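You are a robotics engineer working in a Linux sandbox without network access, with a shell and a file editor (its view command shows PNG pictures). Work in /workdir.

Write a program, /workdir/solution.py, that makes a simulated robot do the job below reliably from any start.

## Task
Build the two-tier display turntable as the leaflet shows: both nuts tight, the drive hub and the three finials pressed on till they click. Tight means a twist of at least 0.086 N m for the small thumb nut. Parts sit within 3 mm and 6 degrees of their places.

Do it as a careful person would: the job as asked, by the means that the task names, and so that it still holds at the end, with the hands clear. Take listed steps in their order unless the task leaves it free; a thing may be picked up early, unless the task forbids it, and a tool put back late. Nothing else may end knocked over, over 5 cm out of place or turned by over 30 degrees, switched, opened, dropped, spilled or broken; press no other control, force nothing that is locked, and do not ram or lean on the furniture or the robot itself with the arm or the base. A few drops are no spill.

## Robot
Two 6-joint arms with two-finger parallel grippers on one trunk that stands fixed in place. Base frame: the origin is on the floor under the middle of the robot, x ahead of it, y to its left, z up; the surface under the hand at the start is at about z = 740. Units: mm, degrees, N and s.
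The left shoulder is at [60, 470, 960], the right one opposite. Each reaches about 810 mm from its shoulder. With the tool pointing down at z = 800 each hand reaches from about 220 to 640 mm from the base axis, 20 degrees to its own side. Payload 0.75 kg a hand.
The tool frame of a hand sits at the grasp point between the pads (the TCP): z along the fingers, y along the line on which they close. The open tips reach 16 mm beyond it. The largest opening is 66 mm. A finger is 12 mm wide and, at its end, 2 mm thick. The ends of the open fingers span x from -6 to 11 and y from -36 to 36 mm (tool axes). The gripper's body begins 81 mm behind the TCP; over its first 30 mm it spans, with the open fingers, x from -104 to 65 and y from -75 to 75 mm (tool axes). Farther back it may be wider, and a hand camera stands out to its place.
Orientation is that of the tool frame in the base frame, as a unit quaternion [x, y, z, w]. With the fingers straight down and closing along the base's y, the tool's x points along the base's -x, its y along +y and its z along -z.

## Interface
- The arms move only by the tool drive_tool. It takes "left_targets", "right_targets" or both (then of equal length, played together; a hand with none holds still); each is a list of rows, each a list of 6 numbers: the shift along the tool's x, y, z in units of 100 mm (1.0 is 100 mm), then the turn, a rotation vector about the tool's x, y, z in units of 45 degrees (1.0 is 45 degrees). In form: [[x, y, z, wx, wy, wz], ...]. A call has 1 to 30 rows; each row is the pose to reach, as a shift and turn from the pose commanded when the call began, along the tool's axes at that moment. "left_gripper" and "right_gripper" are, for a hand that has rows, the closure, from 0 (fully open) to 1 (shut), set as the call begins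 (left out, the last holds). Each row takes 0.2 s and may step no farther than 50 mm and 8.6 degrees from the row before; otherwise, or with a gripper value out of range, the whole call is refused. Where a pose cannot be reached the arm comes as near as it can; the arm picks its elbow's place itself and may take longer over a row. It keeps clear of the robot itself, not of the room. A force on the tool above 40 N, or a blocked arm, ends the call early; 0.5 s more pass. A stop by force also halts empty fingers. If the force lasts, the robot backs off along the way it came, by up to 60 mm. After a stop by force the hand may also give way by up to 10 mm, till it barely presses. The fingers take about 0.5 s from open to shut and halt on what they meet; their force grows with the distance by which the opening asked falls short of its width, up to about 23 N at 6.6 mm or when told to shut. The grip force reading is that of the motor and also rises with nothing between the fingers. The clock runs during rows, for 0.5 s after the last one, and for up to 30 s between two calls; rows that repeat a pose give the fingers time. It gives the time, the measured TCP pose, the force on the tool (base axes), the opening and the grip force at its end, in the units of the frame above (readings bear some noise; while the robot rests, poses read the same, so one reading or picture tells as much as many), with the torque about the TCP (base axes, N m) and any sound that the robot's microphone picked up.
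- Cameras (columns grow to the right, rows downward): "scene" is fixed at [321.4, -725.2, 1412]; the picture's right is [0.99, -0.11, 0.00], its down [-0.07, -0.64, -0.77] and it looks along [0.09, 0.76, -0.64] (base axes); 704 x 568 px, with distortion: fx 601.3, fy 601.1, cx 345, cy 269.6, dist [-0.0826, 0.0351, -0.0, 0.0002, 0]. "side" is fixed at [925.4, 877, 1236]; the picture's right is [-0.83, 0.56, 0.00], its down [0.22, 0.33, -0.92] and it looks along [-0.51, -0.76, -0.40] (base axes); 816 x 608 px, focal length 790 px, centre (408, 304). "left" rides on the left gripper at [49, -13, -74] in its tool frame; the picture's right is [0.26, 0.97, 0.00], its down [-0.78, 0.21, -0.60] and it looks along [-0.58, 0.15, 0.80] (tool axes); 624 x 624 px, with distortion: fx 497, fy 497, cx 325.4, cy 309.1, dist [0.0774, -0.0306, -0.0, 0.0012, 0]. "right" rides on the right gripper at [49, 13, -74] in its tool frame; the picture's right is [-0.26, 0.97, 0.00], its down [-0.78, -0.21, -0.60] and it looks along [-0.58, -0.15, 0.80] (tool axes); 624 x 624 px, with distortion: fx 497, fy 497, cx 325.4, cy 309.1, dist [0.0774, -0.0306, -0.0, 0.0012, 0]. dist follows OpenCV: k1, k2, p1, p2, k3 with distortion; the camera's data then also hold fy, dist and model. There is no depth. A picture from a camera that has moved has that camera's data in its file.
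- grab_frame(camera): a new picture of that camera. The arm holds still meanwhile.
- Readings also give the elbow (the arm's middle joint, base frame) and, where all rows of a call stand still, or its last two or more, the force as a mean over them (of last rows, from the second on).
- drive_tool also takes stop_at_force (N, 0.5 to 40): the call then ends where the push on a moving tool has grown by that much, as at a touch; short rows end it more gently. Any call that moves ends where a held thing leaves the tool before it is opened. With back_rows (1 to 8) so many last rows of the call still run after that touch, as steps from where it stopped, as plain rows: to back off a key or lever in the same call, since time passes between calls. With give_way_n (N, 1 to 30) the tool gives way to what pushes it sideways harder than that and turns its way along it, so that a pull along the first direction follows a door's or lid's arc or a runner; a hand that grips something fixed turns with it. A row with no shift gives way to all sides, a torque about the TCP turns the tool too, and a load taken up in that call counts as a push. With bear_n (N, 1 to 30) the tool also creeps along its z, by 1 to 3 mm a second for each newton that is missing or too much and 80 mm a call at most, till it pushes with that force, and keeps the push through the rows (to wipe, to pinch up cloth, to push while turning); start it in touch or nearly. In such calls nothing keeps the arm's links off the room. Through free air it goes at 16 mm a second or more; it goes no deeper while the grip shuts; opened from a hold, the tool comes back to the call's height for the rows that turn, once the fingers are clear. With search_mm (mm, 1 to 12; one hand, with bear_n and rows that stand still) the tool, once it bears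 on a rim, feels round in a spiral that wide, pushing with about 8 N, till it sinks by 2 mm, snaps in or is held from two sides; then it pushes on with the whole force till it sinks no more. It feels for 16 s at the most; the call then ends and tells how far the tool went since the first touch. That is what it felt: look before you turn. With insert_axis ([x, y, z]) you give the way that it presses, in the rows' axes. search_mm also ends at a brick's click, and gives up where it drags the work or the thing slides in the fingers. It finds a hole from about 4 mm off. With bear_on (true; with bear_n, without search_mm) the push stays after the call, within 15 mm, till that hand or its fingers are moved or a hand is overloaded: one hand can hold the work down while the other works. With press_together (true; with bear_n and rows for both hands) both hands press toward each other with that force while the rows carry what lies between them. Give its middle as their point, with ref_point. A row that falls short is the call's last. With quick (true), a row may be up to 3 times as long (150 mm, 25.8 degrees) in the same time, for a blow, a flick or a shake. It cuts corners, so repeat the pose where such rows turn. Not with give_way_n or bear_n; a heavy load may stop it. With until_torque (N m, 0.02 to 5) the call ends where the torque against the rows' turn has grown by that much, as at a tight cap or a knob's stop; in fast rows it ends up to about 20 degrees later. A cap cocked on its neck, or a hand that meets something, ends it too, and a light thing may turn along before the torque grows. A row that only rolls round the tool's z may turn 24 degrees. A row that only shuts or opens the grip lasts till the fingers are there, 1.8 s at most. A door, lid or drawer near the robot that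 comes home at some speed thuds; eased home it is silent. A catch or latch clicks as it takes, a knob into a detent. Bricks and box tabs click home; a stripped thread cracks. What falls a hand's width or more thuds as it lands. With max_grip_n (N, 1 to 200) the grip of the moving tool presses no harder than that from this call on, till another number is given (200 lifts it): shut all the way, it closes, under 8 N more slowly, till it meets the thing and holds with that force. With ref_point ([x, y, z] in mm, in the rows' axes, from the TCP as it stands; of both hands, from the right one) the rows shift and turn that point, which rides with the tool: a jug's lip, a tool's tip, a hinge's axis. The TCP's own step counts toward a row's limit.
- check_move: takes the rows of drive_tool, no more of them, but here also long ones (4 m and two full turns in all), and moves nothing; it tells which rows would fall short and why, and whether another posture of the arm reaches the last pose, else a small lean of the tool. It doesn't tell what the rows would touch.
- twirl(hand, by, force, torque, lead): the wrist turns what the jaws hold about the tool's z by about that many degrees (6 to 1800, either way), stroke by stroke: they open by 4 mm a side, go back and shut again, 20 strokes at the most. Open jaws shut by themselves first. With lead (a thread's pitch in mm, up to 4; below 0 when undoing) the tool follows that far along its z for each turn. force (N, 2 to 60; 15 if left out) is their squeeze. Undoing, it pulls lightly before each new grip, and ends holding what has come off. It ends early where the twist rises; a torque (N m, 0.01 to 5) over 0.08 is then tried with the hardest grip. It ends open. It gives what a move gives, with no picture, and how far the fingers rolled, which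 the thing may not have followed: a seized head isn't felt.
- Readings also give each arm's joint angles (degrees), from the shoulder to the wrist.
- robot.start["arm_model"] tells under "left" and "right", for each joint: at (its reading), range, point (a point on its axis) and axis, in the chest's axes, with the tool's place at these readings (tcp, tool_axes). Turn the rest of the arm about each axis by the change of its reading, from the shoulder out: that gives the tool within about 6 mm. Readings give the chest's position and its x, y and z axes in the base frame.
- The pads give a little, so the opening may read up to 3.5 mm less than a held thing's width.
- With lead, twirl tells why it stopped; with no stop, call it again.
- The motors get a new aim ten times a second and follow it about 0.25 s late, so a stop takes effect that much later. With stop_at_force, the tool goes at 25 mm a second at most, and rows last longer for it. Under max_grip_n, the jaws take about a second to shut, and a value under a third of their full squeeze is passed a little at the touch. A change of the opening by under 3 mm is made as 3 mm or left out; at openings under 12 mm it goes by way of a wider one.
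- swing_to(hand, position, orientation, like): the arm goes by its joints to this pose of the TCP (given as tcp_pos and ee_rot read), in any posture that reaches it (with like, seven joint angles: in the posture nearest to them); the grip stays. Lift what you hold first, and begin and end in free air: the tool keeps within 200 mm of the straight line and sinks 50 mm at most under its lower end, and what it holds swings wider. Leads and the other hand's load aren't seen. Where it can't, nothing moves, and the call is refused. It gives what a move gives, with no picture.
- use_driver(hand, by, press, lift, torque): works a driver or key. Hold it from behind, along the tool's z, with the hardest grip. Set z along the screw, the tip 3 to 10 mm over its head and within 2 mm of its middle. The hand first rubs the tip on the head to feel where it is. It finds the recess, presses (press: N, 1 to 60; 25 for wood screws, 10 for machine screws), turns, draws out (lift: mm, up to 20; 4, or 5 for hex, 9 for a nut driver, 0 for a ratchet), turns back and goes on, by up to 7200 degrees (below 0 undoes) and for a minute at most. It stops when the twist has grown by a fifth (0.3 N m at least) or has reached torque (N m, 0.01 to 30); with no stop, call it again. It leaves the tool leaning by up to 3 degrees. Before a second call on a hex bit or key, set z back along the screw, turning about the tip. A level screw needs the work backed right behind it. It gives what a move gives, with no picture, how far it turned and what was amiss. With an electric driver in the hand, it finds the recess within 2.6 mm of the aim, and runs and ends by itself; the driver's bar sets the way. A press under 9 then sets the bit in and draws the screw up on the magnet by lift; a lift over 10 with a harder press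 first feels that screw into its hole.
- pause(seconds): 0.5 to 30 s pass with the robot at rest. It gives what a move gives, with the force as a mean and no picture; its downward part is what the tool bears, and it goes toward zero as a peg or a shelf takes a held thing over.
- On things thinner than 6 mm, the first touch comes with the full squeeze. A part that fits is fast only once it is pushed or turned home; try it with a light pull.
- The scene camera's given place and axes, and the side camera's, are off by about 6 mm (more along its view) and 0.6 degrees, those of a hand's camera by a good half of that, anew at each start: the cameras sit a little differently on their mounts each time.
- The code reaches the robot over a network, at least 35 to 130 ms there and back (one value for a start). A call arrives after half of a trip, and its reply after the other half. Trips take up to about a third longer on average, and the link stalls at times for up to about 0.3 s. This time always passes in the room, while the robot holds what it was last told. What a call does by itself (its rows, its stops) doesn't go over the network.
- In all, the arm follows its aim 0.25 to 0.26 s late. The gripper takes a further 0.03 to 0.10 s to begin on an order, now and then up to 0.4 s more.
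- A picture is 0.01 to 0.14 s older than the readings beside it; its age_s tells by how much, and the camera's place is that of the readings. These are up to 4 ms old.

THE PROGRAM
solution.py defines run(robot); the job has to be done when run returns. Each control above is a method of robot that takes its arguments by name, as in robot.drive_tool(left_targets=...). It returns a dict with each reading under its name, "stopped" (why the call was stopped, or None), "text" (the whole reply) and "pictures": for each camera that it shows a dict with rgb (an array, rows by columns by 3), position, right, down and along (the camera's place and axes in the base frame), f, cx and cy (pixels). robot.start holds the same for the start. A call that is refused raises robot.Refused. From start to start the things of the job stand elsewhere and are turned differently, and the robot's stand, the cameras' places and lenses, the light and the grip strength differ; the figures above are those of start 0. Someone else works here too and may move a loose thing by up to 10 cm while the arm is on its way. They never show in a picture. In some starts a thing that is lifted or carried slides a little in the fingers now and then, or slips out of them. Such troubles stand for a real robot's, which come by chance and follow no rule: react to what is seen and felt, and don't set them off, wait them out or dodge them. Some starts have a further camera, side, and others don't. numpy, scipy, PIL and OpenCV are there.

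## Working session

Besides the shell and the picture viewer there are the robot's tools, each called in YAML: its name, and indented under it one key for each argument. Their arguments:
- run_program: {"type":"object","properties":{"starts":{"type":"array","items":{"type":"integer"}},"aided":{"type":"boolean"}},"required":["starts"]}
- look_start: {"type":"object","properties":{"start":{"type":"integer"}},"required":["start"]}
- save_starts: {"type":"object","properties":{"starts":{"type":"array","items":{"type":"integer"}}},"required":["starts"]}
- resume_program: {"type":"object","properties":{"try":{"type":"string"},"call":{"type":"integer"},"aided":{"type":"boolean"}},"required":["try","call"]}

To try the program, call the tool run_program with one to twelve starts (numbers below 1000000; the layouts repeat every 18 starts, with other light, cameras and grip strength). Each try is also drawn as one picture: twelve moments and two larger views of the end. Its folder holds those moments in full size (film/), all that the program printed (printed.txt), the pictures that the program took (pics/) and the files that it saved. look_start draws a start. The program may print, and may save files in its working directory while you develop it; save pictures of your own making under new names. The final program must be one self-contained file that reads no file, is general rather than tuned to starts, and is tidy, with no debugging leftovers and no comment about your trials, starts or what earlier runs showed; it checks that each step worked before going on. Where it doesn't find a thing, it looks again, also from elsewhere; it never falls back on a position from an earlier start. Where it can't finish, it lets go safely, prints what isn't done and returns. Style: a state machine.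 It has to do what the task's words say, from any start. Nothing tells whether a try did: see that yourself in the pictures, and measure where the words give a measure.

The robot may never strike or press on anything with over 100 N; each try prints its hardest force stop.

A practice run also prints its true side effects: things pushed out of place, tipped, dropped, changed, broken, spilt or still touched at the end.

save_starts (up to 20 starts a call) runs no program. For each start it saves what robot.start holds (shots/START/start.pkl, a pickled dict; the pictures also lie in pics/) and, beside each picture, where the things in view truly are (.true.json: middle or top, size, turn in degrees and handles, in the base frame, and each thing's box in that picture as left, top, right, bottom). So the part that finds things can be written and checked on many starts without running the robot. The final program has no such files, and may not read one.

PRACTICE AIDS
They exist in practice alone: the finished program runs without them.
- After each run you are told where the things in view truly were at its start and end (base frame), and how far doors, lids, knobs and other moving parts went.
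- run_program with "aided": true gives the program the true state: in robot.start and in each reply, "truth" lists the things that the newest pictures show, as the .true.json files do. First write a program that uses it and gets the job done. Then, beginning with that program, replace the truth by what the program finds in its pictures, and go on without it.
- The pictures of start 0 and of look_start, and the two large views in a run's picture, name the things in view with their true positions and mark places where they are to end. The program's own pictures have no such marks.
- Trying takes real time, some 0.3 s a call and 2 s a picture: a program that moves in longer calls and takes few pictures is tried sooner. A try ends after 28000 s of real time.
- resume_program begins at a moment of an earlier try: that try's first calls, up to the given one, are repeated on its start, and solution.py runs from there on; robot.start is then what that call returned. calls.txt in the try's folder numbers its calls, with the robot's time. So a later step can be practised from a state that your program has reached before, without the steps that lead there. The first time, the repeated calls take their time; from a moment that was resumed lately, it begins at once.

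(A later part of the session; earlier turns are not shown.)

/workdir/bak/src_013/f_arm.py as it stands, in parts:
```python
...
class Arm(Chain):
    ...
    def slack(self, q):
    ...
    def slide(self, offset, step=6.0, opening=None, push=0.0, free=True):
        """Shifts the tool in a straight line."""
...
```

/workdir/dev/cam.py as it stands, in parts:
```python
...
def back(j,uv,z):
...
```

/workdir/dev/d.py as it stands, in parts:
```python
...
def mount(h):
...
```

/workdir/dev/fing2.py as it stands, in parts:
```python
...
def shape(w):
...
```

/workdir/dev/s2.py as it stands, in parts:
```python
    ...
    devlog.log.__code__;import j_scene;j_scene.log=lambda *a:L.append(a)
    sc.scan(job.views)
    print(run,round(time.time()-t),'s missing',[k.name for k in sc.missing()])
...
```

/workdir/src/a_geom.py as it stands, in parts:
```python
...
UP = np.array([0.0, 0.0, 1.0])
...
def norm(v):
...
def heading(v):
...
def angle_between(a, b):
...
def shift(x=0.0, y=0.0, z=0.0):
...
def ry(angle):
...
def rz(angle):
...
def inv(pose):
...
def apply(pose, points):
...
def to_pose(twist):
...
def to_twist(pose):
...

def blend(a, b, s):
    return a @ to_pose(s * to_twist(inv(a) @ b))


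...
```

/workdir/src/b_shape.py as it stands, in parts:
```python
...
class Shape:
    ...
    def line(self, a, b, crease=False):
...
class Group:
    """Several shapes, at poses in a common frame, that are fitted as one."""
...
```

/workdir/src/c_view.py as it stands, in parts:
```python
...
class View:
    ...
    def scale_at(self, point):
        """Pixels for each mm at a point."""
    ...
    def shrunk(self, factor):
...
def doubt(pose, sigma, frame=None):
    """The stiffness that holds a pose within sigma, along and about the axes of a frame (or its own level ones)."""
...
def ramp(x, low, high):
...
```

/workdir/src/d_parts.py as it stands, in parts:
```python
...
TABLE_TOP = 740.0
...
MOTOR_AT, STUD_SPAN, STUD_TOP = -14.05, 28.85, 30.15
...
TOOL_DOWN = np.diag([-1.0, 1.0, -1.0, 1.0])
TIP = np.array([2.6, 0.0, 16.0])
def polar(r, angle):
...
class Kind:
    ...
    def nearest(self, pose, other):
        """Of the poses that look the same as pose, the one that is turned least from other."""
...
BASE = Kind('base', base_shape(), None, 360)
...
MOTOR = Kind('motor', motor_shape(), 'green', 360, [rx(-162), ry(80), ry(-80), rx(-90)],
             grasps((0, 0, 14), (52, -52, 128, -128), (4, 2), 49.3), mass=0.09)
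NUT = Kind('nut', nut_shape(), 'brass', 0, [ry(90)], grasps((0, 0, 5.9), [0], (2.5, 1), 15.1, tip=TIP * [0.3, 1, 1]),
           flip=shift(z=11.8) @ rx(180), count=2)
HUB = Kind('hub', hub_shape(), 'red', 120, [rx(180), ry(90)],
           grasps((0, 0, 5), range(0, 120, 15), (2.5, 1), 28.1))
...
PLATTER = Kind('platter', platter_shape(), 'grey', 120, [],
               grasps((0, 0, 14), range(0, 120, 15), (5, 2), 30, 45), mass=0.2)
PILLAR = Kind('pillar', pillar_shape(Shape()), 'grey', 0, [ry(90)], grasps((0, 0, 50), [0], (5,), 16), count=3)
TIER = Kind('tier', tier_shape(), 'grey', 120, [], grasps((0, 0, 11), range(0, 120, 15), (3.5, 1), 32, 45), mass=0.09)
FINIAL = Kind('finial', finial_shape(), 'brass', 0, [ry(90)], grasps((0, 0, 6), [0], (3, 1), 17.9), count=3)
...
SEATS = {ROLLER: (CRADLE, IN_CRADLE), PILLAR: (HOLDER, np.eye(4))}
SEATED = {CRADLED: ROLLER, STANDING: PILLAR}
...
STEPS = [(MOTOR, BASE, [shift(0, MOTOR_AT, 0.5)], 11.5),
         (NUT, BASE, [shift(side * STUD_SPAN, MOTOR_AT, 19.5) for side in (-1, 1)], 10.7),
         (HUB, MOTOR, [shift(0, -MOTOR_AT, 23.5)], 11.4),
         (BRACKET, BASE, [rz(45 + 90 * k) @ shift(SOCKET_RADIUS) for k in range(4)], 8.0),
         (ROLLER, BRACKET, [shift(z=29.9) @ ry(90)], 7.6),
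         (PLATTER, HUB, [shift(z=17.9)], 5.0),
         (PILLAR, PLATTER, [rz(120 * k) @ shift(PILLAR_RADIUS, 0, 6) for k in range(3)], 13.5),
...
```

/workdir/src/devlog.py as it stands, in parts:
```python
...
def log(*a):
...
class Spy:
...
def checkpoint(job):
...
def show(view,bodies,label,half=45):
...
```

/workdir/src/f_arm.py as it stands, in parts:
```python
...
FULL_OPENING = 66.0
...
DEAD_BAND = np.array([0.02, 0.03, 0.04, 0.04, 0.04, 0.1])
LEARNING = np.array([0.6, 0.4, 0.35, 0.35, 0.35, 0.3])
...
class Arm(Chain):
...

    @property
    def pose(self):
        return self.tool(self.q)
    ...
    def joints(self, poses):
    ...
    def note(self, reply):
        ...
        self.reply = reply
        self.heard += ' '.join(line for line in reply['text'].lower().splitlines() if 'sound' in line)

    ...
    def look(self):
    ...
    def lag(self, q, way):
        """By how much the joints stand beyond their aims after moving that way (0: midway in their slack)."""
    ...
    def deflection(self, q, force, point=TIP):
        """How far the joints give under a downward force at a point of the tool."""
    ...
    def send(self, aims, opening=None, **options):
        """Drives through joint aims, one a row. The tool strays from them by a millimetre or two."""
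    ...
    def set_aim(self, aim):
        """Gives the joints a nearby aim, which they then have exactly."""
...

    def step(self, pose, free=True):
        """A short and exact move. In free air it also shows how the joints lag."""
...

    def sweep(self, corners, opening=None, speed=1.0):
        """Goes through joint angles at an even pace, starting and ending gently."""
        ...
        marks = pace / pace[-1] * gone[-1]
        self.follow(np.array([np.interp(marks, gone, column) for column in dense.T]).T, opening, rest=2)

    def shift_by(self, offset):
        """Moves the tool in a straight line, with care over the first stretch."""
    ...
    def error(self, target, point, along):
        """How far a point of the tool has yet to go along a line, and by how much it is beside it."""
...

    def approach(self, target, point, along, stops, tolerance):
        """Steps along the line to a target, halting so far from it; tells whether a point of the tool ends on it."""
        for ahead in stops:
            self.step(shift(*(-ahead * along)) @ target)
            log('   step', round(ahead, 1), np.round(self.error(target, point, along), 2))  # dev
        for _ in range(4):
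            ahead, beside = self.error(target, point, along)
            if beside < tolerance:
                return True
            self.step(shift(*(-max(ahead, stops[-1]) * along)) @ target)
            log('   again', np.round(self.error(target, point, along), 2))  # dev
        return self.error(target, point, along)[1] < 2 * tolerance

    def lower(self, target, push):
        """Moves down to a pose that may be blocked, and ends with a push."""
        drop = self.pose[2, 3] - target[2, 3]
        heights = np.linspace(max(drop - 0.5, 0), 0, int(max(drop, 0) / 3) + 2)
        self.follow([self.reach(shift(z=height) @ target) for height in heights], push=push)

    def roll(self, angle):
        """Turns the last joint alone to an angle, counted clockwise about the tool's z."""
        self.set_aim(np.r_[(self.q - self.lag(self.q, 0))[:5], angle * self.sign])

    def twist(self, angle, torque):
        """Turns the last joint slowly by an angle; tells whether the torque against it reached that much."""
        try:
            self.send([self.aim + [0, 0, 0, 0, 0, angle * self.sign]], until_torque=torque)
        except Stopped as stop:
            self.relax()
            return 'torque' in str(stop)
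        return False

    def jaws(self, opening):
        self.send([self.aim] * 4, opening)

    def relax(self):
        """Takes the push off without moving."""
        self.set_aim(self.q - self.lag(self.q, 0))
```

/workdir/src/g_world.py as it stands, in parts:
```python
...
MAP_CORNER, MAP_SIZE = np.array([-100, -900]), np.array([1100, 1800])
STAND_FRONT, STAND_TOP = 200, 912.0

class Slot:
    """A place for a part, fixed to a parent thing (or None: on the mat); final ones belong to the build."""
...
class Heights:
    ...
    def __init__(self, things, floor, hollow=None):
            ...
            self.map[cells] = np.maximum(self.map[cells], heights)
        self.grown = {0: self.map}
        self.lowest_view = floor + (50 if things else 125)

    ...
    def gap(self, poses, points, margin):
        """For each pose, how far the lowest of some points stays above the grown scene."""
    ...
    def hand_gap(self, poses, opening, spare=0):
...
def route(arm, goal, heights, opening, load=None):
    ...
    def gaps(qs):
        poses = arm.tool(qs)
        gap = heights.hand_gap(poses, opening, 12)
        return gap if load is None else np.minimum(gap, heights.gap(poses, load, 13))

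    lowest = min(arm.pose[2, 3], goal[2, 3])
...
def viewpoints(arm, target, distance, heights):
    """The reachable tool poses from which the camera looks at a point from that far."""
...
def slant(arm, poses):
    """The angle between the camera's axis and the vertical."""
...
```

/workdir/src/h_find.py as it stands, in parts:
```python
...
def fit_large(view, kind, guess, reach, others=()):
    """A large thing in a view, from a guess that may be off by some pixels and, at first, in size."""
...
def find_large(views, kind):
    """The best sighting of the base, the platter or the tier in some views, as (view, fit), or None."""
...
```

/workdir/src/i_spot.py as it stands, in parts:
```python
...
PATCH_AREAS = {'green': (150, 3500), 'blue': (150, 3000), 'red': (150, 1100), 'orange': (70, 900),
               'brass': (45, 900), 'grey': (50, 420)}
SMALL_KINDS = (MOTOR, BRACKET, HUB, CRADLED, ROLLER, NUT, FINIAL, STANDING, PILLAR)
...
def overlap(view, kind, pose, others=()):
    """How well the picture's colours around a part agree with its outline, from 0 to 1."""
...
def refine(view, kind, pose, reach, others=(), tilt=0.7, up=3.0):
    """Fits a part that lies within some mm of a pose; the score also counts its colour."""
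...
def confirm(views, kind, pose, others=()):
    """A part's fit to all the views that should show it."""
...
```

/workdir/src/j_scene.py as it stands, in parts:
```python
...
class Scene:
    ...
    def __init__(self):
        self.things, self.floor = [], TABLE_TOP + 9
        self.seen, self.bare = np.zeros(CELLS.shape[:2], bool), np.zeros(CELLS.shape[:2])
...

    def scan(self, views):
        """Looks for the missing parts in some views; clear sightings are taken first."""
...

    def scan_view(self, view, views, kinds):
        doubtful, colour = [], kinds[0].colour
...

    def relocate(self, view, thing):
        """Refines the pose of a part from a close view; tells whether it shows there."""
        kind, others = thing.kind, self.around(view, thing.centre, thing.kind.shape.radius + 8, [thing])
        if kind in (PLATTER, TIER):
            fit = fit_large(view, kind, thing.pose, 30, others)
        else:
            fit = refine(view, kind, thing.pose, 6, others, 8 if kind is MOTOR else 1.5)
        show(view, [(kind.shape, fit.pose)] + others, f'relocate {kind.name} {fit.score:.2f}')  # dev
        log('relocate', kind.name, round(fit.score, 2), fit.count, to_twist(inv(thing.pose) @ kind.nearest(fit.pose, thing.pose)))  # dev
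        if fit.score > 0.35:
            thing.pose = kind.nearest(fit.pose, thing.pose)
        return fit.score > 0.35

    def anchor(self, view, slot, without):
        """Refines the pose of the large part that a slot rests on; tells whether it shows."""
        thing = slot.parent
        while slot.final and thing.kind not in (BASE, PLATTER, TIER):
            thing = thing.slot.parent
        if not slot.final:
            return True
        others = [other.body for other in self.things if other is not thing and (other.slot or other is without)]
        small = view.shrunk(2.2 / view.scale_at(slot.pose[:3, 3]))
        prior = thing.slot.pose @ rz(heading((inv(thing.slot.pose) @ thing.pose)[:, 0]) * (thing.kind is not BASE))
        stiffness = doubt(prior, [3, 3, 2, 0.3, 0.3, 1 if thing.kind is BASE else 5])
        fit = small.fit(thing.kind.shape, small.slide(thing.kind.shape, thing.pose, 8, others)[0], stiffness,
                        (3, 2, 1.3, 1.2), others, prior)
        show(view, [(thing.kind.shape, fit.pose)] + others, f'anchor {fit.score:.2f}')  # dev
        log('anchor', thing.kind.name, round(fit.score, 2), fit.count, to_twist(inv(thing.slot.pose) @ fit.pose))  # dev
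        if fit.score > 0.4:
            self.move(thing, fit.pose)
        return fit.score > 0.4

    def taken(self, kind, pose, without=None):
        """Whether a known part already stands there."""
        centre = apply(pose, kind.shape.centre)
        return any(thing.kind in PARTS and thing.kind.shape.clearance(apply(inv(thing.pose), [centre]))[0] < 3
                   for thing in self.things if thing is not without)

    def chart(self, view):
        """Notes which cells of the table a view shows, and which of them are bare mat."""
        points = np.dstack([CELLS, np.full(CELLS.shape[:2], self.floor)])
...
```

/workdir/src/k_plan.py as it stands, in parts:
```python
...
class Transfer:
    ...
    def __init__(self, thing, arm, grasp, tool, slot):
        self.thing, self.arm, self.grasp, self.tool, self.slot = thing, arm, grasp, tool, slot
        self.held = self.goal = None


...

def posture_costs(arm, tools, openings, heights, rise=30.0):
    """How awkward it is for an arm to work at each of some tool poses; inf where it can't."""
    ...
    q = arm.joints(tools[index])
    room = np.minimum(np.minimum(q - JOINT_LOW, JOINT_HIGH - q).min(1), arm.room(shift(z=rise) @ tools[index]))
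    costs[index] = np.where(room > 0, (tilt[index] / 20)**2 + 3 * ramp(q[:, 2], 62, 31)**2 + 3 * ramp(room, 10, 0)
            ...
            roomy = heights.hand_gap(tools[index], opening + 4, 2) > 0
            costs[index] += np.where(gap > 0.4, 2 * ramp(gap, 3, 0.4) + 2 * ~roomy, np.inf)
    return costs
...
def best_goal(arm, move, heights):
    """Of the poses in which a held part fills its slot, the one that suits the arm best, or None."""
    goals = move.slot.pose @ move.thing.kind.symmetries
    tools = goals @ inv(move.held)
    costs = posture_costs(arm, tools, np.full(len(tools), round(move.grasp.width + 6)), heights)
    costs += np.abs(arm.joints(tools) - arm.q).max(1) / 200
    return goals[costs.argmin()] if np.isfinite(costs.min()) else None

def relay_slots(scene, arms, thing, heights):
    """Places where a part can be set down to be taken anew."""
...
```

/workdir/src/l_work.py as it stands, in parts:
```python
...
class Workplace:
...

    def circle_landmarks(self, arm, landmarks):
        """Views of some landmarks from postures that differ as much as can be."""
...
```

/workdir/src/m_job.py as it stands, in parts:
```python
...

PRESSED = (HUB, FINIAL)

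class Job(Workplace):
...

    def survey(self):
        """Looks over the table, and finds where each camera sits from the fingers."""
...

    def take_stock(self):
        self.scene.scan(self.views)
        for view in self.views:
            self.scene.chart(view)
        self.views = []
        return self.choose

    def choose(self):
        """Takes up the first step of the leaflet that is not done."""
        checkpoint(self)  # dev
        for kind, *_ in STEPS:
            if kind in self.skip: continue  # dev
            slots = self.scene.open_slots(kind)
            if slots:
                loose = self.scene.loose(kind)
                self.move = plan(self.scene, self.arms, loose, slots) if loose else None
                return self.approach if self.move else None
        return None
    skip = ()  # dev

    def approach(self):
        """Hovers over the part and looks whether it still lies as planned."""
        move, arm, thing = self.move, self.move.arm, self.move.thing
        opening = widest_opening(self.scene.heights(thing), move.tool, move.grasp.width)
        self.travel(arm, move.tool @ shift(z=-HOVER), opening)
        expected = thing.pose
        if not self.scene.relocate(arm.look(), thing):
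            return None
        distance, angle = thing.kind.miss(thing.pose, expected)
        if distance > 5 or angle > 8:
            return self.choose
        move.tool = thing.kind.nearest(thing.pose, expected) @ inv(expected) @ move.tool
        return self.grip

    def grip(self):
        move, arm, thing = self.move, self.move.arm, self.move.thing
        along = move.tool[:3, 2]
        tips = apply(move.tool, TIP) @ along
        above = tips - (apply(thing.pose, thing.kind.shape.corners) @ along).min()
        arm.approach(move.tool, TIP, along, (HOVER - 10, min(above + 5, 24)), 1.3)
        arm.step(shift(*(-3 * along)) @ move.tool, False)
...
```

```bash
cd /workdir && python - <<'E'
def sub(path,old,new):
    s=open(path).read();assert old in s,(path,old[:50]);open(path,'w').write(s.replace(old,new))
def cut(path,a,b,new):
    s=open(path).read();i=s.index(a);j=s.index(b,i) if b else len(s);open(path,'w').write(s[:i]+new+s[j:])
sub('src/a_geom.py','def blend(a, b, s):\n    return a @ to_pose(s * to_twist(inv(a) @ b))\n','''def level(pose):
    """A pose without its height and its tilt."""
    return shift(*pose[:2, 3]) @ rz(heading(pose[:, 0]))
'''.replace('level','flattened'))
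P='src/f_arm.py'
sub(P,"if 'sound' in line)","if line.startswith('heard'))")
cut(P,'    def step(self','    def sweep(self','''    def step(self, pose, free=True, push=0.0):
        """A short and exact move, with a downward push. In free air it also shows how the joints lag."""
        q = self.reach(pose)
        way = np.sign(q - self.q) * (np.abs(q - self.q) > DEAD_BAND)
        if way[1] * self.way[1] < 0 and not push:
            self.set_aim(self.q - self.lag(self.q, 0.7 * way))
        self.set_aim(q - self.lag(q, np.where(way != 0, way, 0.5 * self.way)) + self.deflection(q, push))
        self.way = np.where(way != 0, way, self.way)
        if free:
            miss = np.clip(self.q - q, -0.6, 0.6) * (way != 0)
            self.bias += LEARNING * miss * np.where([way < 0, way > 0], 1, 0.3)

    def follow(self, path, opening=None):
        """Drives through joint angles, one a row, taking up the slack."""
        aims, last = [], self.q
        for q in path:
            way = np.sign(q - last) * (np.abs(q - last) > DEAD_BAND / np.sqrt(len(path)))
            aims.append(q - self.lag(q, way))
            self.way, last = np.where(way != 0, way, self.way), q
        self.send(aims + aims[-1:] * 2, opening)

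''')
sub(P,'.T, opening, rest=2)','.T, opening)')
cut(P,'    def approach(self','    def roll(self','''    def approach(self, target, point, along, stops, tolerance):
        """Steps along the line to a target, halting so far from it, and then onto that line if it is beside it."""
        for ahead in stops:
            self.step(shift(*(-ahead * along)) @ target)
            log('   step', round(ahead, 1), np.round(self.error(target, point, along), 2))  # dev
        for _ in range(4):
            ahead, beside = self.error(target, point, along)
            if beside < tolerance:
                break
            self.step(shift(*(-max(ahead, stops[-1]) * along)) @ target)
            log('   again', np.round(self.error(target, point, along), 2))  # dev

    def creep(self, target, point, along, stride, force=0.0):
        """Goes along a line in short steps, pushing up to that hard where it is held up; tells what is left."""
        push = 0.0
        for _ in range(16):
            ahead = self.error(target, point, along)[0]
            if ahead < 0.7 or push > force:
                break
            length = min(stride, ahead)
            self.step(shift(*((length - ahead) * along)) @ target, False, -push * along[2])
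            moved = ahead - self.error(target, point, along)[0]
            log('   creep', push, np.round(self.error(target, point, along), 2))  # dev
            push = push + 2.5 if moved < 0.3 * length else max(push - 2.5, 0)
        return self.error(target, point, along)[0]

    def press(self, target, point):
        """Presses a point of the tool straight down, harder and harder; tells whether something snapped."""
        self.heard = ''
        for push in np.arange(6, 45, 3.5):
            q = self.reach(shift(z=self.error(target, point, -UP)[0] - 0.5) @ target)
            give = self.deflection(q, push)
            self.way = np.clip(2 * give, -1, 1)
            self.set_aim(q - self.lag(q, self.way) + give)
            force = self.reply[self.side + '_contact_force']
            log('   press', push, np.round(self.error(target, point, -UP), 2), force, (self.q - q).round(1))  # dev
            if self.heard or force[2] > 31 or norm(force) > 35:
                break
        return 'snap' in self.heard or 'click' in self.heard

''')
P='src/d_parts.py'
sub(P,"(HUB, MOTOR, [shift(0, -MOTOR_AT, 23.5)], 11.4)","(HUB, MOTOR, [shift(0, -MOTOR_AT, 25.4)], 9.5)")
sub(P,"(PLATTER, HUB, [shift(z=17.9)], 5.0)","(PLATTER, HUB, [shift(z=16.0)], 5.6)")
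s=open(P).read()
s+='''
# How high above its place a part may rest until it is screwed or pressed home.
STANDS_PROUD = {NUT: 7.5, HUB: 4.0, FINIAL: 4.0}
'''
open(P,'w').write(s)

P='src/g_world.py'
sub(P,'''        gap = heights.hand_gap(poses, opening, 12)
        return gap if load is None else np.minimum(gap, heights.gap(poses, load, 13))
''','''        lowest_parts = TIP[None] if load is None else load
        depth = (poses[:, 2, :3] @ lowest_parts.T).min(1) + poses[:, 2, 3] - heights.floor
        return np.minimum.reduce([heights.hand_gap(poses, opening, 12), heights.gap(poses, lowest_parts, 13),
                                  depth - STRAY_HEIGHT + 10])
''')
sub(P,'STAND_FRONT, STAND_TOP = 200, 912.0','STAND_FRONT, STAND_TOP, STRAY_HEIGHT = 200, 912.0, 36.0')
sub(P,'''        self.grown = {0: self.map}
        self.lowest_view = floor + (50 if things else 125)''','''        self.grown, self.floor = {0: self.map}, floor
        self.lowest_view = floor + (70 if things else 125)''')
sub(P,'''    @property
    def centre(self):''','''    def rests_on(self, other):
        return self is other or bool(self.slot and self.slot.parent and self.slot.parent.rests_on(other))

    @property
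    def centre(self):''')

P='src/j_scene.py'
sub(P,"self.things, self.floor = [], TABLE_TOP + 9","self.things, self.floor, self.phantoms = [], TABLE_TOP + 9, []")
cut(P,'    def scan(self','    def scan_view','''    def forget(self, thing):
        self.things = [other for other in self.things if not other.rests_on(thing)]

    def scan(self, fresh, views, lenient):
        """Looks for the missing parts in the fresh ones of some views; if lenient, faint sightings count too."""
        for kind in self.missing():
            for slot in self.open_slots(kind):
                fit = confirm(views, kind, slot.pose, self.around(views[-1], slot.pose[:3, 3], 50))
                if fit.score > 0.5 and kind in self.missing() and not self.taken(kind, fit.pose):
                    self.add(kind, fit.pose)
                    self.seat(self.things[-1], slot)
        for kind in (PLATTER, TIER):
            sighting = find_large(fresh, kind) if kind in self.missing() else None
            if sighting:
                self.add(kind, sighting[1].pose)
        faint = []
        for colour in PATCH_AREAS:
            for view in fresh:
                kinds = [kind for kind in SMALL_KINDS if kind.colour == colour]
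                if any(SEATED.get(kind, kind) in self.missing() for kind in kinds):
                    faint += self.scan_view(view, views, kinds)
        for _, kind, pose in sorted(faint, key=lambda option: -option[0]) if lenient else ():
            refuted = sum(norm(spot[:2] - apply(pose, kind.shape.centre)[:2]) < 12 for spot in self.phantoms) > 1
            if SEATED.get(kind, kind) in self.missing() and not self.taken(kind, pose) and not refuted:
                self.add(kind, pose)

''')
cut(P,'    def relocate(self','    def taken(self','''    def relocate(self, view, thing):
        """Refines the pose of a loose part from a close view; tells whether it shows there."""
        kind, others = thing.kind, self.around(view, thing.centre, thing.kind.shape.radius + 8, [thing])
        if kind in (PLATTER, TIER):
            fit = fit_large(view, kind, thing.pose, 30, others)
        else:
            fits = [refine(view, kind, thing.pose, reach, others, 8 if kind is MOTOR else 1.5) for reach in (1, 7)]
            fit = max(fits, key=lambda fit: fit.score)
        show(view, [(kind.shape, fit.pose)] + others, f'relocate {kind.name} {fit.score:.2f}')  # dev
        log('relocate', kind.name, round(fit.score, 2), fit.count, to_twist(inv(thing.pose) @ kind.nearest(fit.pose, thing.pose)))  # dev
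        if fit.score < 0.35:
            return False
        pose = kind.nearest(fit.pose, thing.pose)
        for fixture in self.all(SEATS[kind][0]) if kind in SEATS else ():
            if norm(fixture.pose[:2, 3] - thing.centre[:2]) < 4:
                fixture.pose = shift(*(pose - thing.pose)[:3, 3]) @ fixture.pose
        thing.pose = pose
        return True

    def anchor(self, view, slot, without):
        """Refines the pose of what a slot rests on: the platter or the base, with all that sits on it."""
        root = slot.parent
        while root and root.slot and root.kind not in (BASE, PLATTER):
            root = root.slot.parent
        if root is None:
            return
        members = [thing for thing in self.things if thing.rests_on(root) and thing is not without]
        group = Group([(thing.kind.shape, inv(root.pose) @ thing.pose) for thing in members])
        others = [thing.body for thing in self.things if thing not in members and (thing.slot or thing is without)]
        small = view.shrunk(2.2 / view.scale_at(slot.pose[:3, 3]))
        prior = root.slot.pose @ flattened(inv(root.slot.pose) @ root.pose) if root.slot else root.pose
        stiffness, best = doubt(prior, [3, 3, 1.0, 0.3, 0.3, 1.5]), None
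        starts = [prior, small.slide(group, prior, 10, others)[0]]
        for number, start in enumerate(starts + [shift(*polar(3, a)) @ prior for a in range(0, 360, 90)]):
            fit = small.fit(group, start, stiffness, (3, 2, 1.3, 1.2), others, prior)
            best = fit if best is None or fit.score > best.score else best
            if best.score > (0.62 if number else 0.7):
                break
        show(view, [(group, best.pose)] + others, f'anchor {best.score:.2f}')  # dev
        log('anchor', root.kind.name, round(best.score, 2), best.count, to_twist(inv(prior) @ best.pose))  # dev
        if best.score > 0.45 and best.count > 40:
            self.move(root, best.pose)

    def gauge(self, view, thing, slot):
        """Measures a part that should stand in a slot, or straight above it; tells whether it shows there."""
        kind, others = thing.kind, self.around(view, thing.centre, thing.kind.shape.radius + 8, [thing])
        seat = kind.nearest(slot.pose, thing.pose)
        if kind in (HUB, PLATTER, TIER):
            seat = seat @ rz(heading((inv(seat) @ thing.pose)[:, 0]))
        small = view.shrunk((2.2 if kind in (PLATTER, TIER) else 3.5) / view.scale_at(thing.centre))
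        stiffness, height = doubt(seat, [0.5, 0.5, 8, 1.5, 1.5, 3]), thing.pose[2, 3] - seat[2, 3]
        heights = {0, *(max(round(height + change), 0) for change in (-2, 0, 2))}
        fits = [small.fit(kind.shape, shift(z=z) @ seat, stiffness, (3, 2, 1.3), others) for z in heights]
        fit = max(fits, key=lambda fit: fit.score)
        score = fit.score * overlap(view, kind, fit.pose, others)**0.7
        show(view, [(kind.shape, fit.pose)] + others, f'gauge {kind.name} {score:.2f}')  # dev
        log('gauge', kind.name, round(score, 2), fit.count, (fit.pose - seat)[:3, 3], to_twist(inv(kind.nearest(slot.pose, fit.pose)) @ fit.pose)[3:])  # dev
        if score > 0.35:
            thing.pose = fit.pose
        return score > 0.35

    def seat(self, thing, slot):
        """Takes a part as placed if it sits in a slot; tells whether it does."""
        kind = thing.kind
        offset = inv(slot.pose) @ kind.nearest(thing.pose, slot.pose)
        aside, height = norm((thing.pose - slot.pose)[:2, 3]), (slot.pose @ offset - slot.pose)[2, 3]
        lean = angle_between(offset[:3, 2], UP)
        turned = kind not in (HUB, PLATTER) and abs(heading(offset[:, 0])) > 5
        if aside > 2.2 or height > STANDS_PROUD.get(kind, 1.4) or lean > 1 + 80 / kind.shape.radius or turned:
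            return False
        thing.pose = shift(z=max(height, 0) * (kind in STANDS_PROUD)) @ slot.pose @ flattened(offset)
        thing.slot, thing.fast = slot, kind not in STANDS_PROUD
        return True

''')
P='src/k_plan.py'
sub(P,'''        self.held = self.goal = None
''','''        self.origin = Slot(thing.kind, None, thing.pose, 13 * (thing.kind in SEATS), False)
        self.held, self.goal, self.tries = None, None, 0

    @property
    def target(self):
        """The tool's pose when the held part has reached its goal."""
        return self.goal @ inv(self.held)

    @property
    def point(self):
        """Where the held part is, in the tool's frame."""
        return self.held[:3, 3]

    @property
    def holding(self):
        return self.held is not None and abs(self.arm.width + 1 - self.grasp.width) < 2.5

    def blame(self):
        self.thing.failed.append((self.arm.side, self.grasp.pose))
''')
sub(P,'def posture_costs(arm, tools, openings, heights, rise=30.0):','def posture_costs(arm, tools, openings, heights, least_gap=0.4):')
sub(P,'shift(z=rise)','shift(z=30)')
sub(P,'np.where(gap > 0.4, 2 * ramp(gap, 3, 0.4) + 2 * ~roomy, np.inf)','np.where(gap > least_gap, 2 * ramp(gap, 3, 0.4) + 2 * ~roomy + 4 * (gap < 0), np.inf)')
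sub(P,'''    goals = move.slot.pose @ move.thing.kind.symmetries
    tools = goals @ inv(move.held)
    costs = posture_costs(arm, tools, np.full(len(tools), round(move.grasp.width + 6)), heights)
''','''    goals = move.slot.pose @ move.thing.kind.symmetries
    tools = goals @ inv(move.held)
    costs = posture_costs(arm, tools, np.full(len(tools), round(move.grasp.width + 4)), heights, -2.5)
''')
sub(P,'def relay_slots(','''def stance(arms, point, tip, rolls, opening, heights):
    """The arm and the tool's pose, as upright as can be, with which a point of the tool works at a point."""
    options = []
    for arm in arms:
        frame = shift(*point) @ rz(heading(point - arm.shoulder))
        tools = np.array([frame @ ry(-tilt) @ TOOL_DOWN @ rz(roll) @ shift(*-tip)
                          for tilt in range(0, 50, 2) for roll in rolls])
        costs = posture_costs(arm, tools, np.full(len(tools), opening), heights, -2.5) + 0.1 * tilt_of(tools)
        options.append((costs.min(), arm, tools[costs.argmin()]))
    return min(options, key=lambda option: option[0])[1:]


def relay_slots(''')
P='src/l_work.py'
sub(P,'    def circle_landmarks','''    def look_around(self, point, distance, count):
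        """Views of a point from different sides."""
        arm, heights, sides = self.nearer_arm(point), self.scene.heights(), []
        for reach in (distance, 1.3 * distance, 1.7 * distance):
            poses = viewpoints(arm, point, reach, heights)
            while len(poses) > 5 and len(sides) < count:
                axes = poses[:, :3, :3] @ arm.mount[:3, 2]
                cost = np.abs(slant(arm, poses) - 33) + 0.1 * np.abs(arm.joints(poses) - arm.q).max(1)
                best = (cost + sum(np.maximum(250 * (axes @ side) - 170, 0) for side in sides)).argmin()
                sides.append(axes[best])
                self.travel(arm, poses[best], FULL_OPENING)
                yield arm.look()

    def search_rounds(self, hint):
        """Series of views in which to look for missing parts: near a point first, then all over the table."""
        if hint is not None:
            hint = np.array([*np.clip(hint[:2], (290, -650), (720, 750)), self.scene.floor + 10])
            yield self.look_around(hint, 230, 3)
            ring = [hint + [*polar(85, angle), 0] for angle in range(45, 360, 90)]
            yield (view for point in ring for view in self.look_around(point, 250, 1))
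        for offset, distance in (((-50, 110), 300), ((70, -110), 270), ((0, 0), 240)):
            for arm in sorted(self.arms, key=lambda arm: arm is not self.active):
                yield self.sweep_table(arm, offset, distance)

    def circle_landmarks''')
cut('src/m_job.py','PRESSED = ','    def survey','''PATIENCE, MOST_ROUNDS = 14, 120
TIGHT, NUT_GRIP = 0.09, np.array([0.8, 0.0, 13.5])
# For pressing a part: the height of a point on its axis, how far from that the finger tips stay, and their opening.
PRESSES = {HUB: (14.64, 0.0, 0), FINIAL: (10.0, 8.45, 6)}


class Job(Workplace):
    """Each state is a method that returns the next state, or None at the end."""

    def __init__(self, robot):
        super().__init__(robot)
        self.views, self.move, self.thing, self.hint = [], None, None, None
        self.rounds, self.fruitless, self.searched = 0, 0, False

''')
cut('src/m_job.py','    def take_stock',None,'''    def take_stock(self):
        self.scene.scan(self.views, self.views, True)
        for view in self.views:
            self.scene.chart(view)
        self.views = []
        return self.choose

    def choose(self):
        """Takes up the first step of the leaflet that is not done."""
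        checkpoint(self)  # dev
        self.move, self.rounds, self.fruitless = None, self.rounds + 1, self.fruitless + 1
        if self.fruitless > PATIENCE or self.rounds > MOST_ROUNDS:
            return self.finish
        if self.scene.missing() and not self.searched:
            return self.search
        for kind, *_ in STEPS:
            if kind in self.skip: continue  # dev
            self.thing = next((thing for thing in self.scene.all(kind) if thing.slot and not thing.fast), None)
            if self.thing:
                return self.screw if kind is NUT else self.press
            slots, loose = self.scene.open_slots(kind), self.scene.loose(kind)
            if slots and not loose:
                self.fruitless += PATIENCE // 2
                return self.search
            if slots:
                self.move = plan(self.scene, self.arms, loose, slots)
                if self.move is None:
                    self.lose(loose[self.rounds % len(loose)])
                return self.approach if self.move else self.choose
        return self.finish
    skip = ()  # dev

    def lose(self, thing):
        """Takes a part as missing, to be looked for near where it last was."""
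        log('LOSE', thing.kind.name, thing.centre.round())  # dev
        self.scene.forget(thing)
        self.hint, self.searched = thing.centre, False

    def search(self):
        """Looks for the missing parts."""
        for series in self.search_rounds(self.hint):
            views = []
            for view in series:
                views.append(view)
                self.scene.scan([view], views, False)
                self.scene.chart(view)
                if not self.scene.missing():
                    break
            if self.scene.missing() and views:
                self.scene.scan(views, views, True)
            if not self.scene.missing():
                break
        self.hint, self.searched = None, True
        return self.choose

    def approach(self):
        """Hovers over the part and comes down to it, looking whether it still lies as planned."""
        move, arm, thing = self.move, self.move.arm, self.move.thing
        opening = widest_opening(self.scene.heights(thing), move.tool, move.grasp.width)
        self.travel(arm, move.tool @ shift(z=-HOVER), opening)
        along = move.tool[:3, 2]
        above = min(apply(move.tool, TIP) @ along - (apply(thing.pose, thing.kind.shape.corners) @ along).min() + 5, 24)
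        for stops in ((HOVER - 10, above), ()):
            expected = thing.pose
            if not self.scene.relocate(arm.look(), thing):
                self.scene.phantoms.append(thing.centre)
                self.lose(thing)
                return self.withdraw
            distance, angle = thing.kind.miss(thing.pose, expected)
            if distance > 5 or angle > 8:
                return self.withdraw
            move.tool, move.origin.offset = thing.pose @ inv(expected) @ move.tool, thing.pose
            if stops or distance > 1.2:
                arm.approach(move.tool, TIP, along, stops or (above,), 1.2)
        return self.grip

    def grip(self):
        """Shuts the fingers on the part and draws it out of where it lies."""
        move, arm, thing = self.move, self.move.arm, self.move.thing
        along = move.tool[:3, 2]
        if arm.creep(move.tool, TIP, along, 8) > 2.5:
            return self.drop_grasp
        log('grip at', np.round(arm.error(move.tool, TIP, along), 2))  # dev
        arm.jaws(0)
        log('gripped', arm.width, move.grasp.width)  # dev
        move.held = inv(arm.pose) @ thing.pose
        if not move.holding:
            return self.drop_grasp
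        arm.payload = thing.kind.mass
        if thing.kind in SEATS and arm.creep(shift(z=14) @ arm.pose, move.point, UP, 3.5, 7.5) > 4:
            return self.drop_grasp
        arm.shift_by(25 * UP)
        return self.carry

    def drop_grasp(self):
        """Gives up a grasp that does not work, leaving the part where it lies."""
        log('DROP GRASP')  # dev
        self.move.blame()
        return self.withdraw

    def withdraw(self):
        """Opens the fingers and draws them back."""
        arm, move = self.active, self.move
        arm.payload = 0.0
        if move:
            move.held = None
            arm.relax()
            arm.jaws(widest_opening(self.scene.heights(move.thing), arm.pose, move.grasp.width))
        arm.shift_by(-arm.pose[:3, 2] * HOVER)
        return self.choose

    def carry(self):
        """Takes the held part to above its slot, or back where it came from if it won't go there."""
        move, arm, thing = self.move, self.move.arm, self.move.thing
        heights = self.scene.heights(thing)
        move.goal = best_goal(arm, move, heights) if move.tries < 4 else None
        if move.goal is None and move.slot is not move.origin:
            log('PUT BACK', move.tries)  # dev
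            move.slot, move.tries = move.origin, 0
            move.blame()
            return self.carry
        if move.goal is None:
            thing.pose = shift(*(move.slot.pose - arm.pose @ move.held)[:2, 3]) @ arm.pose @ move.held
            move.goal = shift(z=self.scene.floor - thing.bottom) @ thing.pose
            move.slot.offset = move.goal
        self.travel(arm, shift(z=move.slot.entry + 16) @ move.target, carried=move)
        return self.aim

    def aim(self):
        """Looks at the held part and its slot, and lines them up."""
        move, arm, thing = self.move, self.move.arm, self.move.thing
        for stops in ((11, 5), (2,)):
            view, expected = arm.look(), move.held
            fit = fit_held(view, thing.kind, view.tool @ expected)
            if not move.holding:
                return self.recover
            if fit.score > 0.3:
                move.held = inv(view.tool) @ thing.kind.nearest(fit.pose, view.tool @ expected)
            log('held', round(fit.score, 2), to_twist(move.held @ inv(expected)))  # dev
            thing.pose = view.tool @ move.held
            self.scene.anchor(view, move.slot, thing)
            move.goal = thing.kind.nearest(move.slot.pose, move.goal)
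            if thing.kind.miss(move.held, expected)[1] > 6:
                move.tries += 0.5
                return self.carry
            tolerance = 0.7 if stops == (2,) and move.slot.entry else 2.5
            arm.approach(self.dithered(), move.point, -UP, move.slot.entry + np.array(stops), tolerance)
        return self.insert

    def dithered(self):
        """The target of the move; after the second try, a little to one side of it."""
        return shift(*polar(0.9 * (self.move.tries >= 2), 130 * self.rounds + 180 * self.move.tries)) @ self.move.target

    def insert(self):
        """Lowers the part into its slot, and lifts it again where it is held up."""
        move, arm, kind = self.move, self.move.arm, self.move.thing.kind
        rest = 4.5 * (kind is NUT and move.slot.final)
        left = arm.creep(shift(z=rest - 0.8) @ self.dithered(), move.point, -UP, 3.5, 5 * move.slot.final) - 0.8 + rest
        log('inserted', np.round(arm.error(move.target, move.point, -UP), 2))  # dev
        entered = left < move.slot.entry - 3 and move.tries >= 2
        if left < STANDS_PROUD.get(kind, 1.4) or entered or not move.slot.entry or move.tries >= 5:
            return self.release
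        log('BLOCKED', round(left, 1))  # dev
        show(arm.look(), [(kind.shape, arm.pose @ move.held)], 'blocked')  # dev
        move.tries += 1
        arm.creep(shift(z=move.slot.entry + 2) @ move.target, move.point, UP, 4, 7.5)
        arm.step(shift(z=move.slot.entry + 16) @ move.target)
        return self.aim if move.tries < 4 else self.carry

    def release(self):
        move = self.move
        move.thing.pose = move.arm.pose @ move.held
        self.withdraw()
        return self.check

    def check(self):
        """Looks whether the part has stayed in its slot."""
        move, thing = self.move, self.move.thing
        large = thing.kind in (PLATTER, TIER)
        for view in self.views_of(thing, not large):
            if move.slot.final:
                self.scene.anchor(view, move.slot, thing)
                if self.scene.gauge(view, thing, move.slot) and self.scene.seat(thing, move.slot):
                    self.fruitless, thing.failed = 0, []
                    return self.choose
            elif self.scene.relocate(view, thing):
                return self.choose
        log('NOT SEATED')  # dev
        if not self.scene.relocate(view, thing):
            self.lose(thing)
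        return self.choose

    def views_of(self, thing, from_here):
        if from_here:
            yield self.active.look()
        yield from self.look_around(thing.centre, 130 + 1.2 * thing.kind.shape.radius, 2)

    def screw(self):
        """Runs a nut down its stud, stroke by stroke, until it is seated and withstands the twist."""
        nut, proofs = self.thing, 0
        arm, tool = stance(self.arms, nut.centre, NUT_GRIP, [-150], 24, self.scene.heights(nut))
        self.travel(arm, tool @ shift(z=-HOVER), 26)
        for stroke in range(18):
            view = arm.look()
            self.scene.anchor(view, nut.slot, nut)
            if not self.scene.gauge(view, nut, nut.slot) and not stroke:
                self.lose(nut)
                break
            height = max(nut.pose[2, 3] - nut.slot.pose[2, 3], 0)
            tool = shift(*(apply(nut.slot.pose, (height + 5.9) * UP) - apply(tool, NUT_GRIP))) @ tool
            if not stroke:
                arm.approach(tool, NUT_GRIP, tool[:3, 2], (HOVER - 10, 14), 1.2)
            arm.settle(tool, NUT_GRIP, 0.9)
            arm.jaws(0)
            proofs = proofs + 1 if height < 1.5 and arm.twist(40, TIGHT) else 0
            log('stroke', stroke, round(height, 2), proofs, arm.width)  # dev
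            arm.roll(150 if proofs < 2 else -60)
            arm.jaws(24)
            if proofs == 2:
                nut.fast, self.fruitless = True, 0
                break
            arm.roll(-150)
        return self.withdraw

    def press(self):
        """Presses a part home with the finger tips."""
        thing = self.thing
        height, reach, opening = PRESSES[thing.kind]
        tip = TIP + reach * UP
        arm, tool = stance(self.arms, apply(thing.pose, height * UP), tip, [-90, 90], opening, self.scene.heights(thing))
        self.travel(arm, shift(z=30) @ tool, opening)
        view = arm.look()
        self.scene.anchor(view, thing.slot, thing)
        self.scene.gauge(view, thing, thing.slot)
        tool = shift(*(apply(thing.pose, height * UP) - apply(tool, tip))) @ tool
        arm.approach(tool, tip, -UP, (20, 9, 3), 0.7)
        arm.creep(shift(z=-1.5) @ tool, tip, -UP, 3)
        if arm.press(tool, tip):
            thing.pose = shift(z=(thing.slot.pose - thing.pose)[2, 3]) @ thing.pose
            thing.fast, self.fruitless = True, 0
        arm.relax()
        arm.shift_by(30 * UP)
        return self.choose

    def recover(self):
        """Goes on after a move was cut short or a part was lost."""
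        arm, move = self.active, self.move
        log('RECOVER')  # dev
        self.fruitless += 1
        arm.relax()
        if move is None or move.held is None:
            return self.drop_grasp if move else self.withdraw
        arm.jaws(0)
        move.thing.pose = arm.pose @ move.held
        if not move.holding:
            self.lose(move.thing)
            return self.withdraw
        if norm((move.thing.pose - move.origin.pose)[:3, 3]) < 8 or self.fruitless > PATIENCE:
            return self.drop_grasp
        move.tries += 1
        arm.shift_by(15 * UP)
        return self.carry

    def finish(self):
        """Parks the arms and tells what is not done."""
        if self.active:
            self.park(self.active)
        for kind, *_ in STEPS:
            left = kind.count - sum(thing.fast for thing in self.scene.all(kind))
            if left:
                print(f'Not done: {left} of {kind.count} {kind.name} parts are not in place and fast.')
        return None


def run(robot):
    job = Job(robot)
    state = job.survey
    while state:
        try:
            state = state()
        except Stopped:
            state = job.recover
''')
sub('src/f_arm.py','    def creep(self','''    def settle(self, target, point, tolerance):
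        """Steps until a point of the tool is at its target."""
        for _ in range(5):
            if norm(apply(target, point) - apply(self.pose, point)) < tolerance:
                break
            self.step(target)

    def creep(self''')
sub('src/f_arm.py','''        self.set_aim(np.r_[(self.q - self.lag(self.q, 0))[:5], angle * self.sign])
''','''        try:
            self.set_aim(np.r_[(self.q - self.lag(self.q, 0))[:5], angle * self.sign])
        except Stopped:
            self.relax()
''')
sub('src/f_arm.py','''        try:
            self.send([self.aim + [0, 0, 0, 0, 0, angle''','''        try:
            self.relax()
            self.send([self.aim + [0, 0, 0, 0, 0, angle''')
E
cat >> dev/head.py <<'E'
def drive(job,state,until=None):
    while state and not (until and until(state)):
        try: state=state()
        except Stopped: state=job.recover
    return state
E
cat > solution.py <<'E'
import sys;sys.path.insert(0,'/workdir/dev')
from head import *
def run(robot):
    job=Job(devlog.Spy(robot));job.skip=[PLATTER,PILLAR,TIER,FINIAL]
    drive(job,job.survey)
E
sed -i 's/sc.scan(job.views)/sc.phantoms=[];sc.scan(job.views,job.views,True)/' dev/s2.py; export OMP_NUM_THREADS=1; python dev/s2.py 019_start5 | tail -3; python -m pyflakes --version; grep -n "blend" src/*.py
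```

```text
    standing:0.62/0.55 pillar:0.07/0.04 [503.  36. 748.]
    standing:0.62/0.55 pillar:0.00/0.00 [503. -14. 748.]
   odd: []
python3.13: No module named pyflakes
```

```bash
cd /workdir; ls; wc -l src/*.py; cat solution.py; cat dev/head.py; cat dev/lg.sh
```

```text
bak
dev
pics
runs
shots
solution.py
src
start0
   108 src/a_geom.py
   150 src/b_shape.py
   256 src/c_view.py
   276 src/d_parts.py
    69 src/devlog.py
    72 src/e_chain.py
   252 src/f_arm.py
   143 src/g_world.py
   158 src/h_find.py
   153 src/i_spot.py
   212 src/j_scene.py
   152 src/k_plan.py
    92 src/l_work.py
   334 src/m_job.py
  2427 total
import sys;sys.path.insert(0,'/workdir/dev')
from head import *
def run(robot):
    job=Job(devlog.Spy(robot));job.skip=[PLATTER,PILLAR,TIER,FINIAL]
    drive(job,job.survey)
import os,sys
os.environ['OMP_NUM_THREADS']=os.environ['OPENBLAS_NUM_THREADS']='1'
sys.path.insert(0,'/workdir/src')
import devlog,m_job
from m_job import *
def resume(robot,run,n):
    spy=devlog.Spy(robot,n);job=devlog.restore(f'/workdir/runs/{run}/ck/{n:04d}.pkl',spy);return job
def drive(job,state,until=None):
    while state and not (until and until(state)):
        try: state=state()
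        except Stopped: state=job.recover
    return state
#!/bin/bash
# compact log: lg.sh run [pattern]
grep -v "found\|patch\|large\|^ \[\|calibrated" /workdir/runs/$1/log.txt | sed -e 's/ [0-9]*s [0-9]*r\]/]/' -e 's/np.float64//g' -e 's/  */ /g' -e 's/\(\.[0-9][0-9]\)[0-9]*/\1/g' | cut -c1-${W:-150}
```

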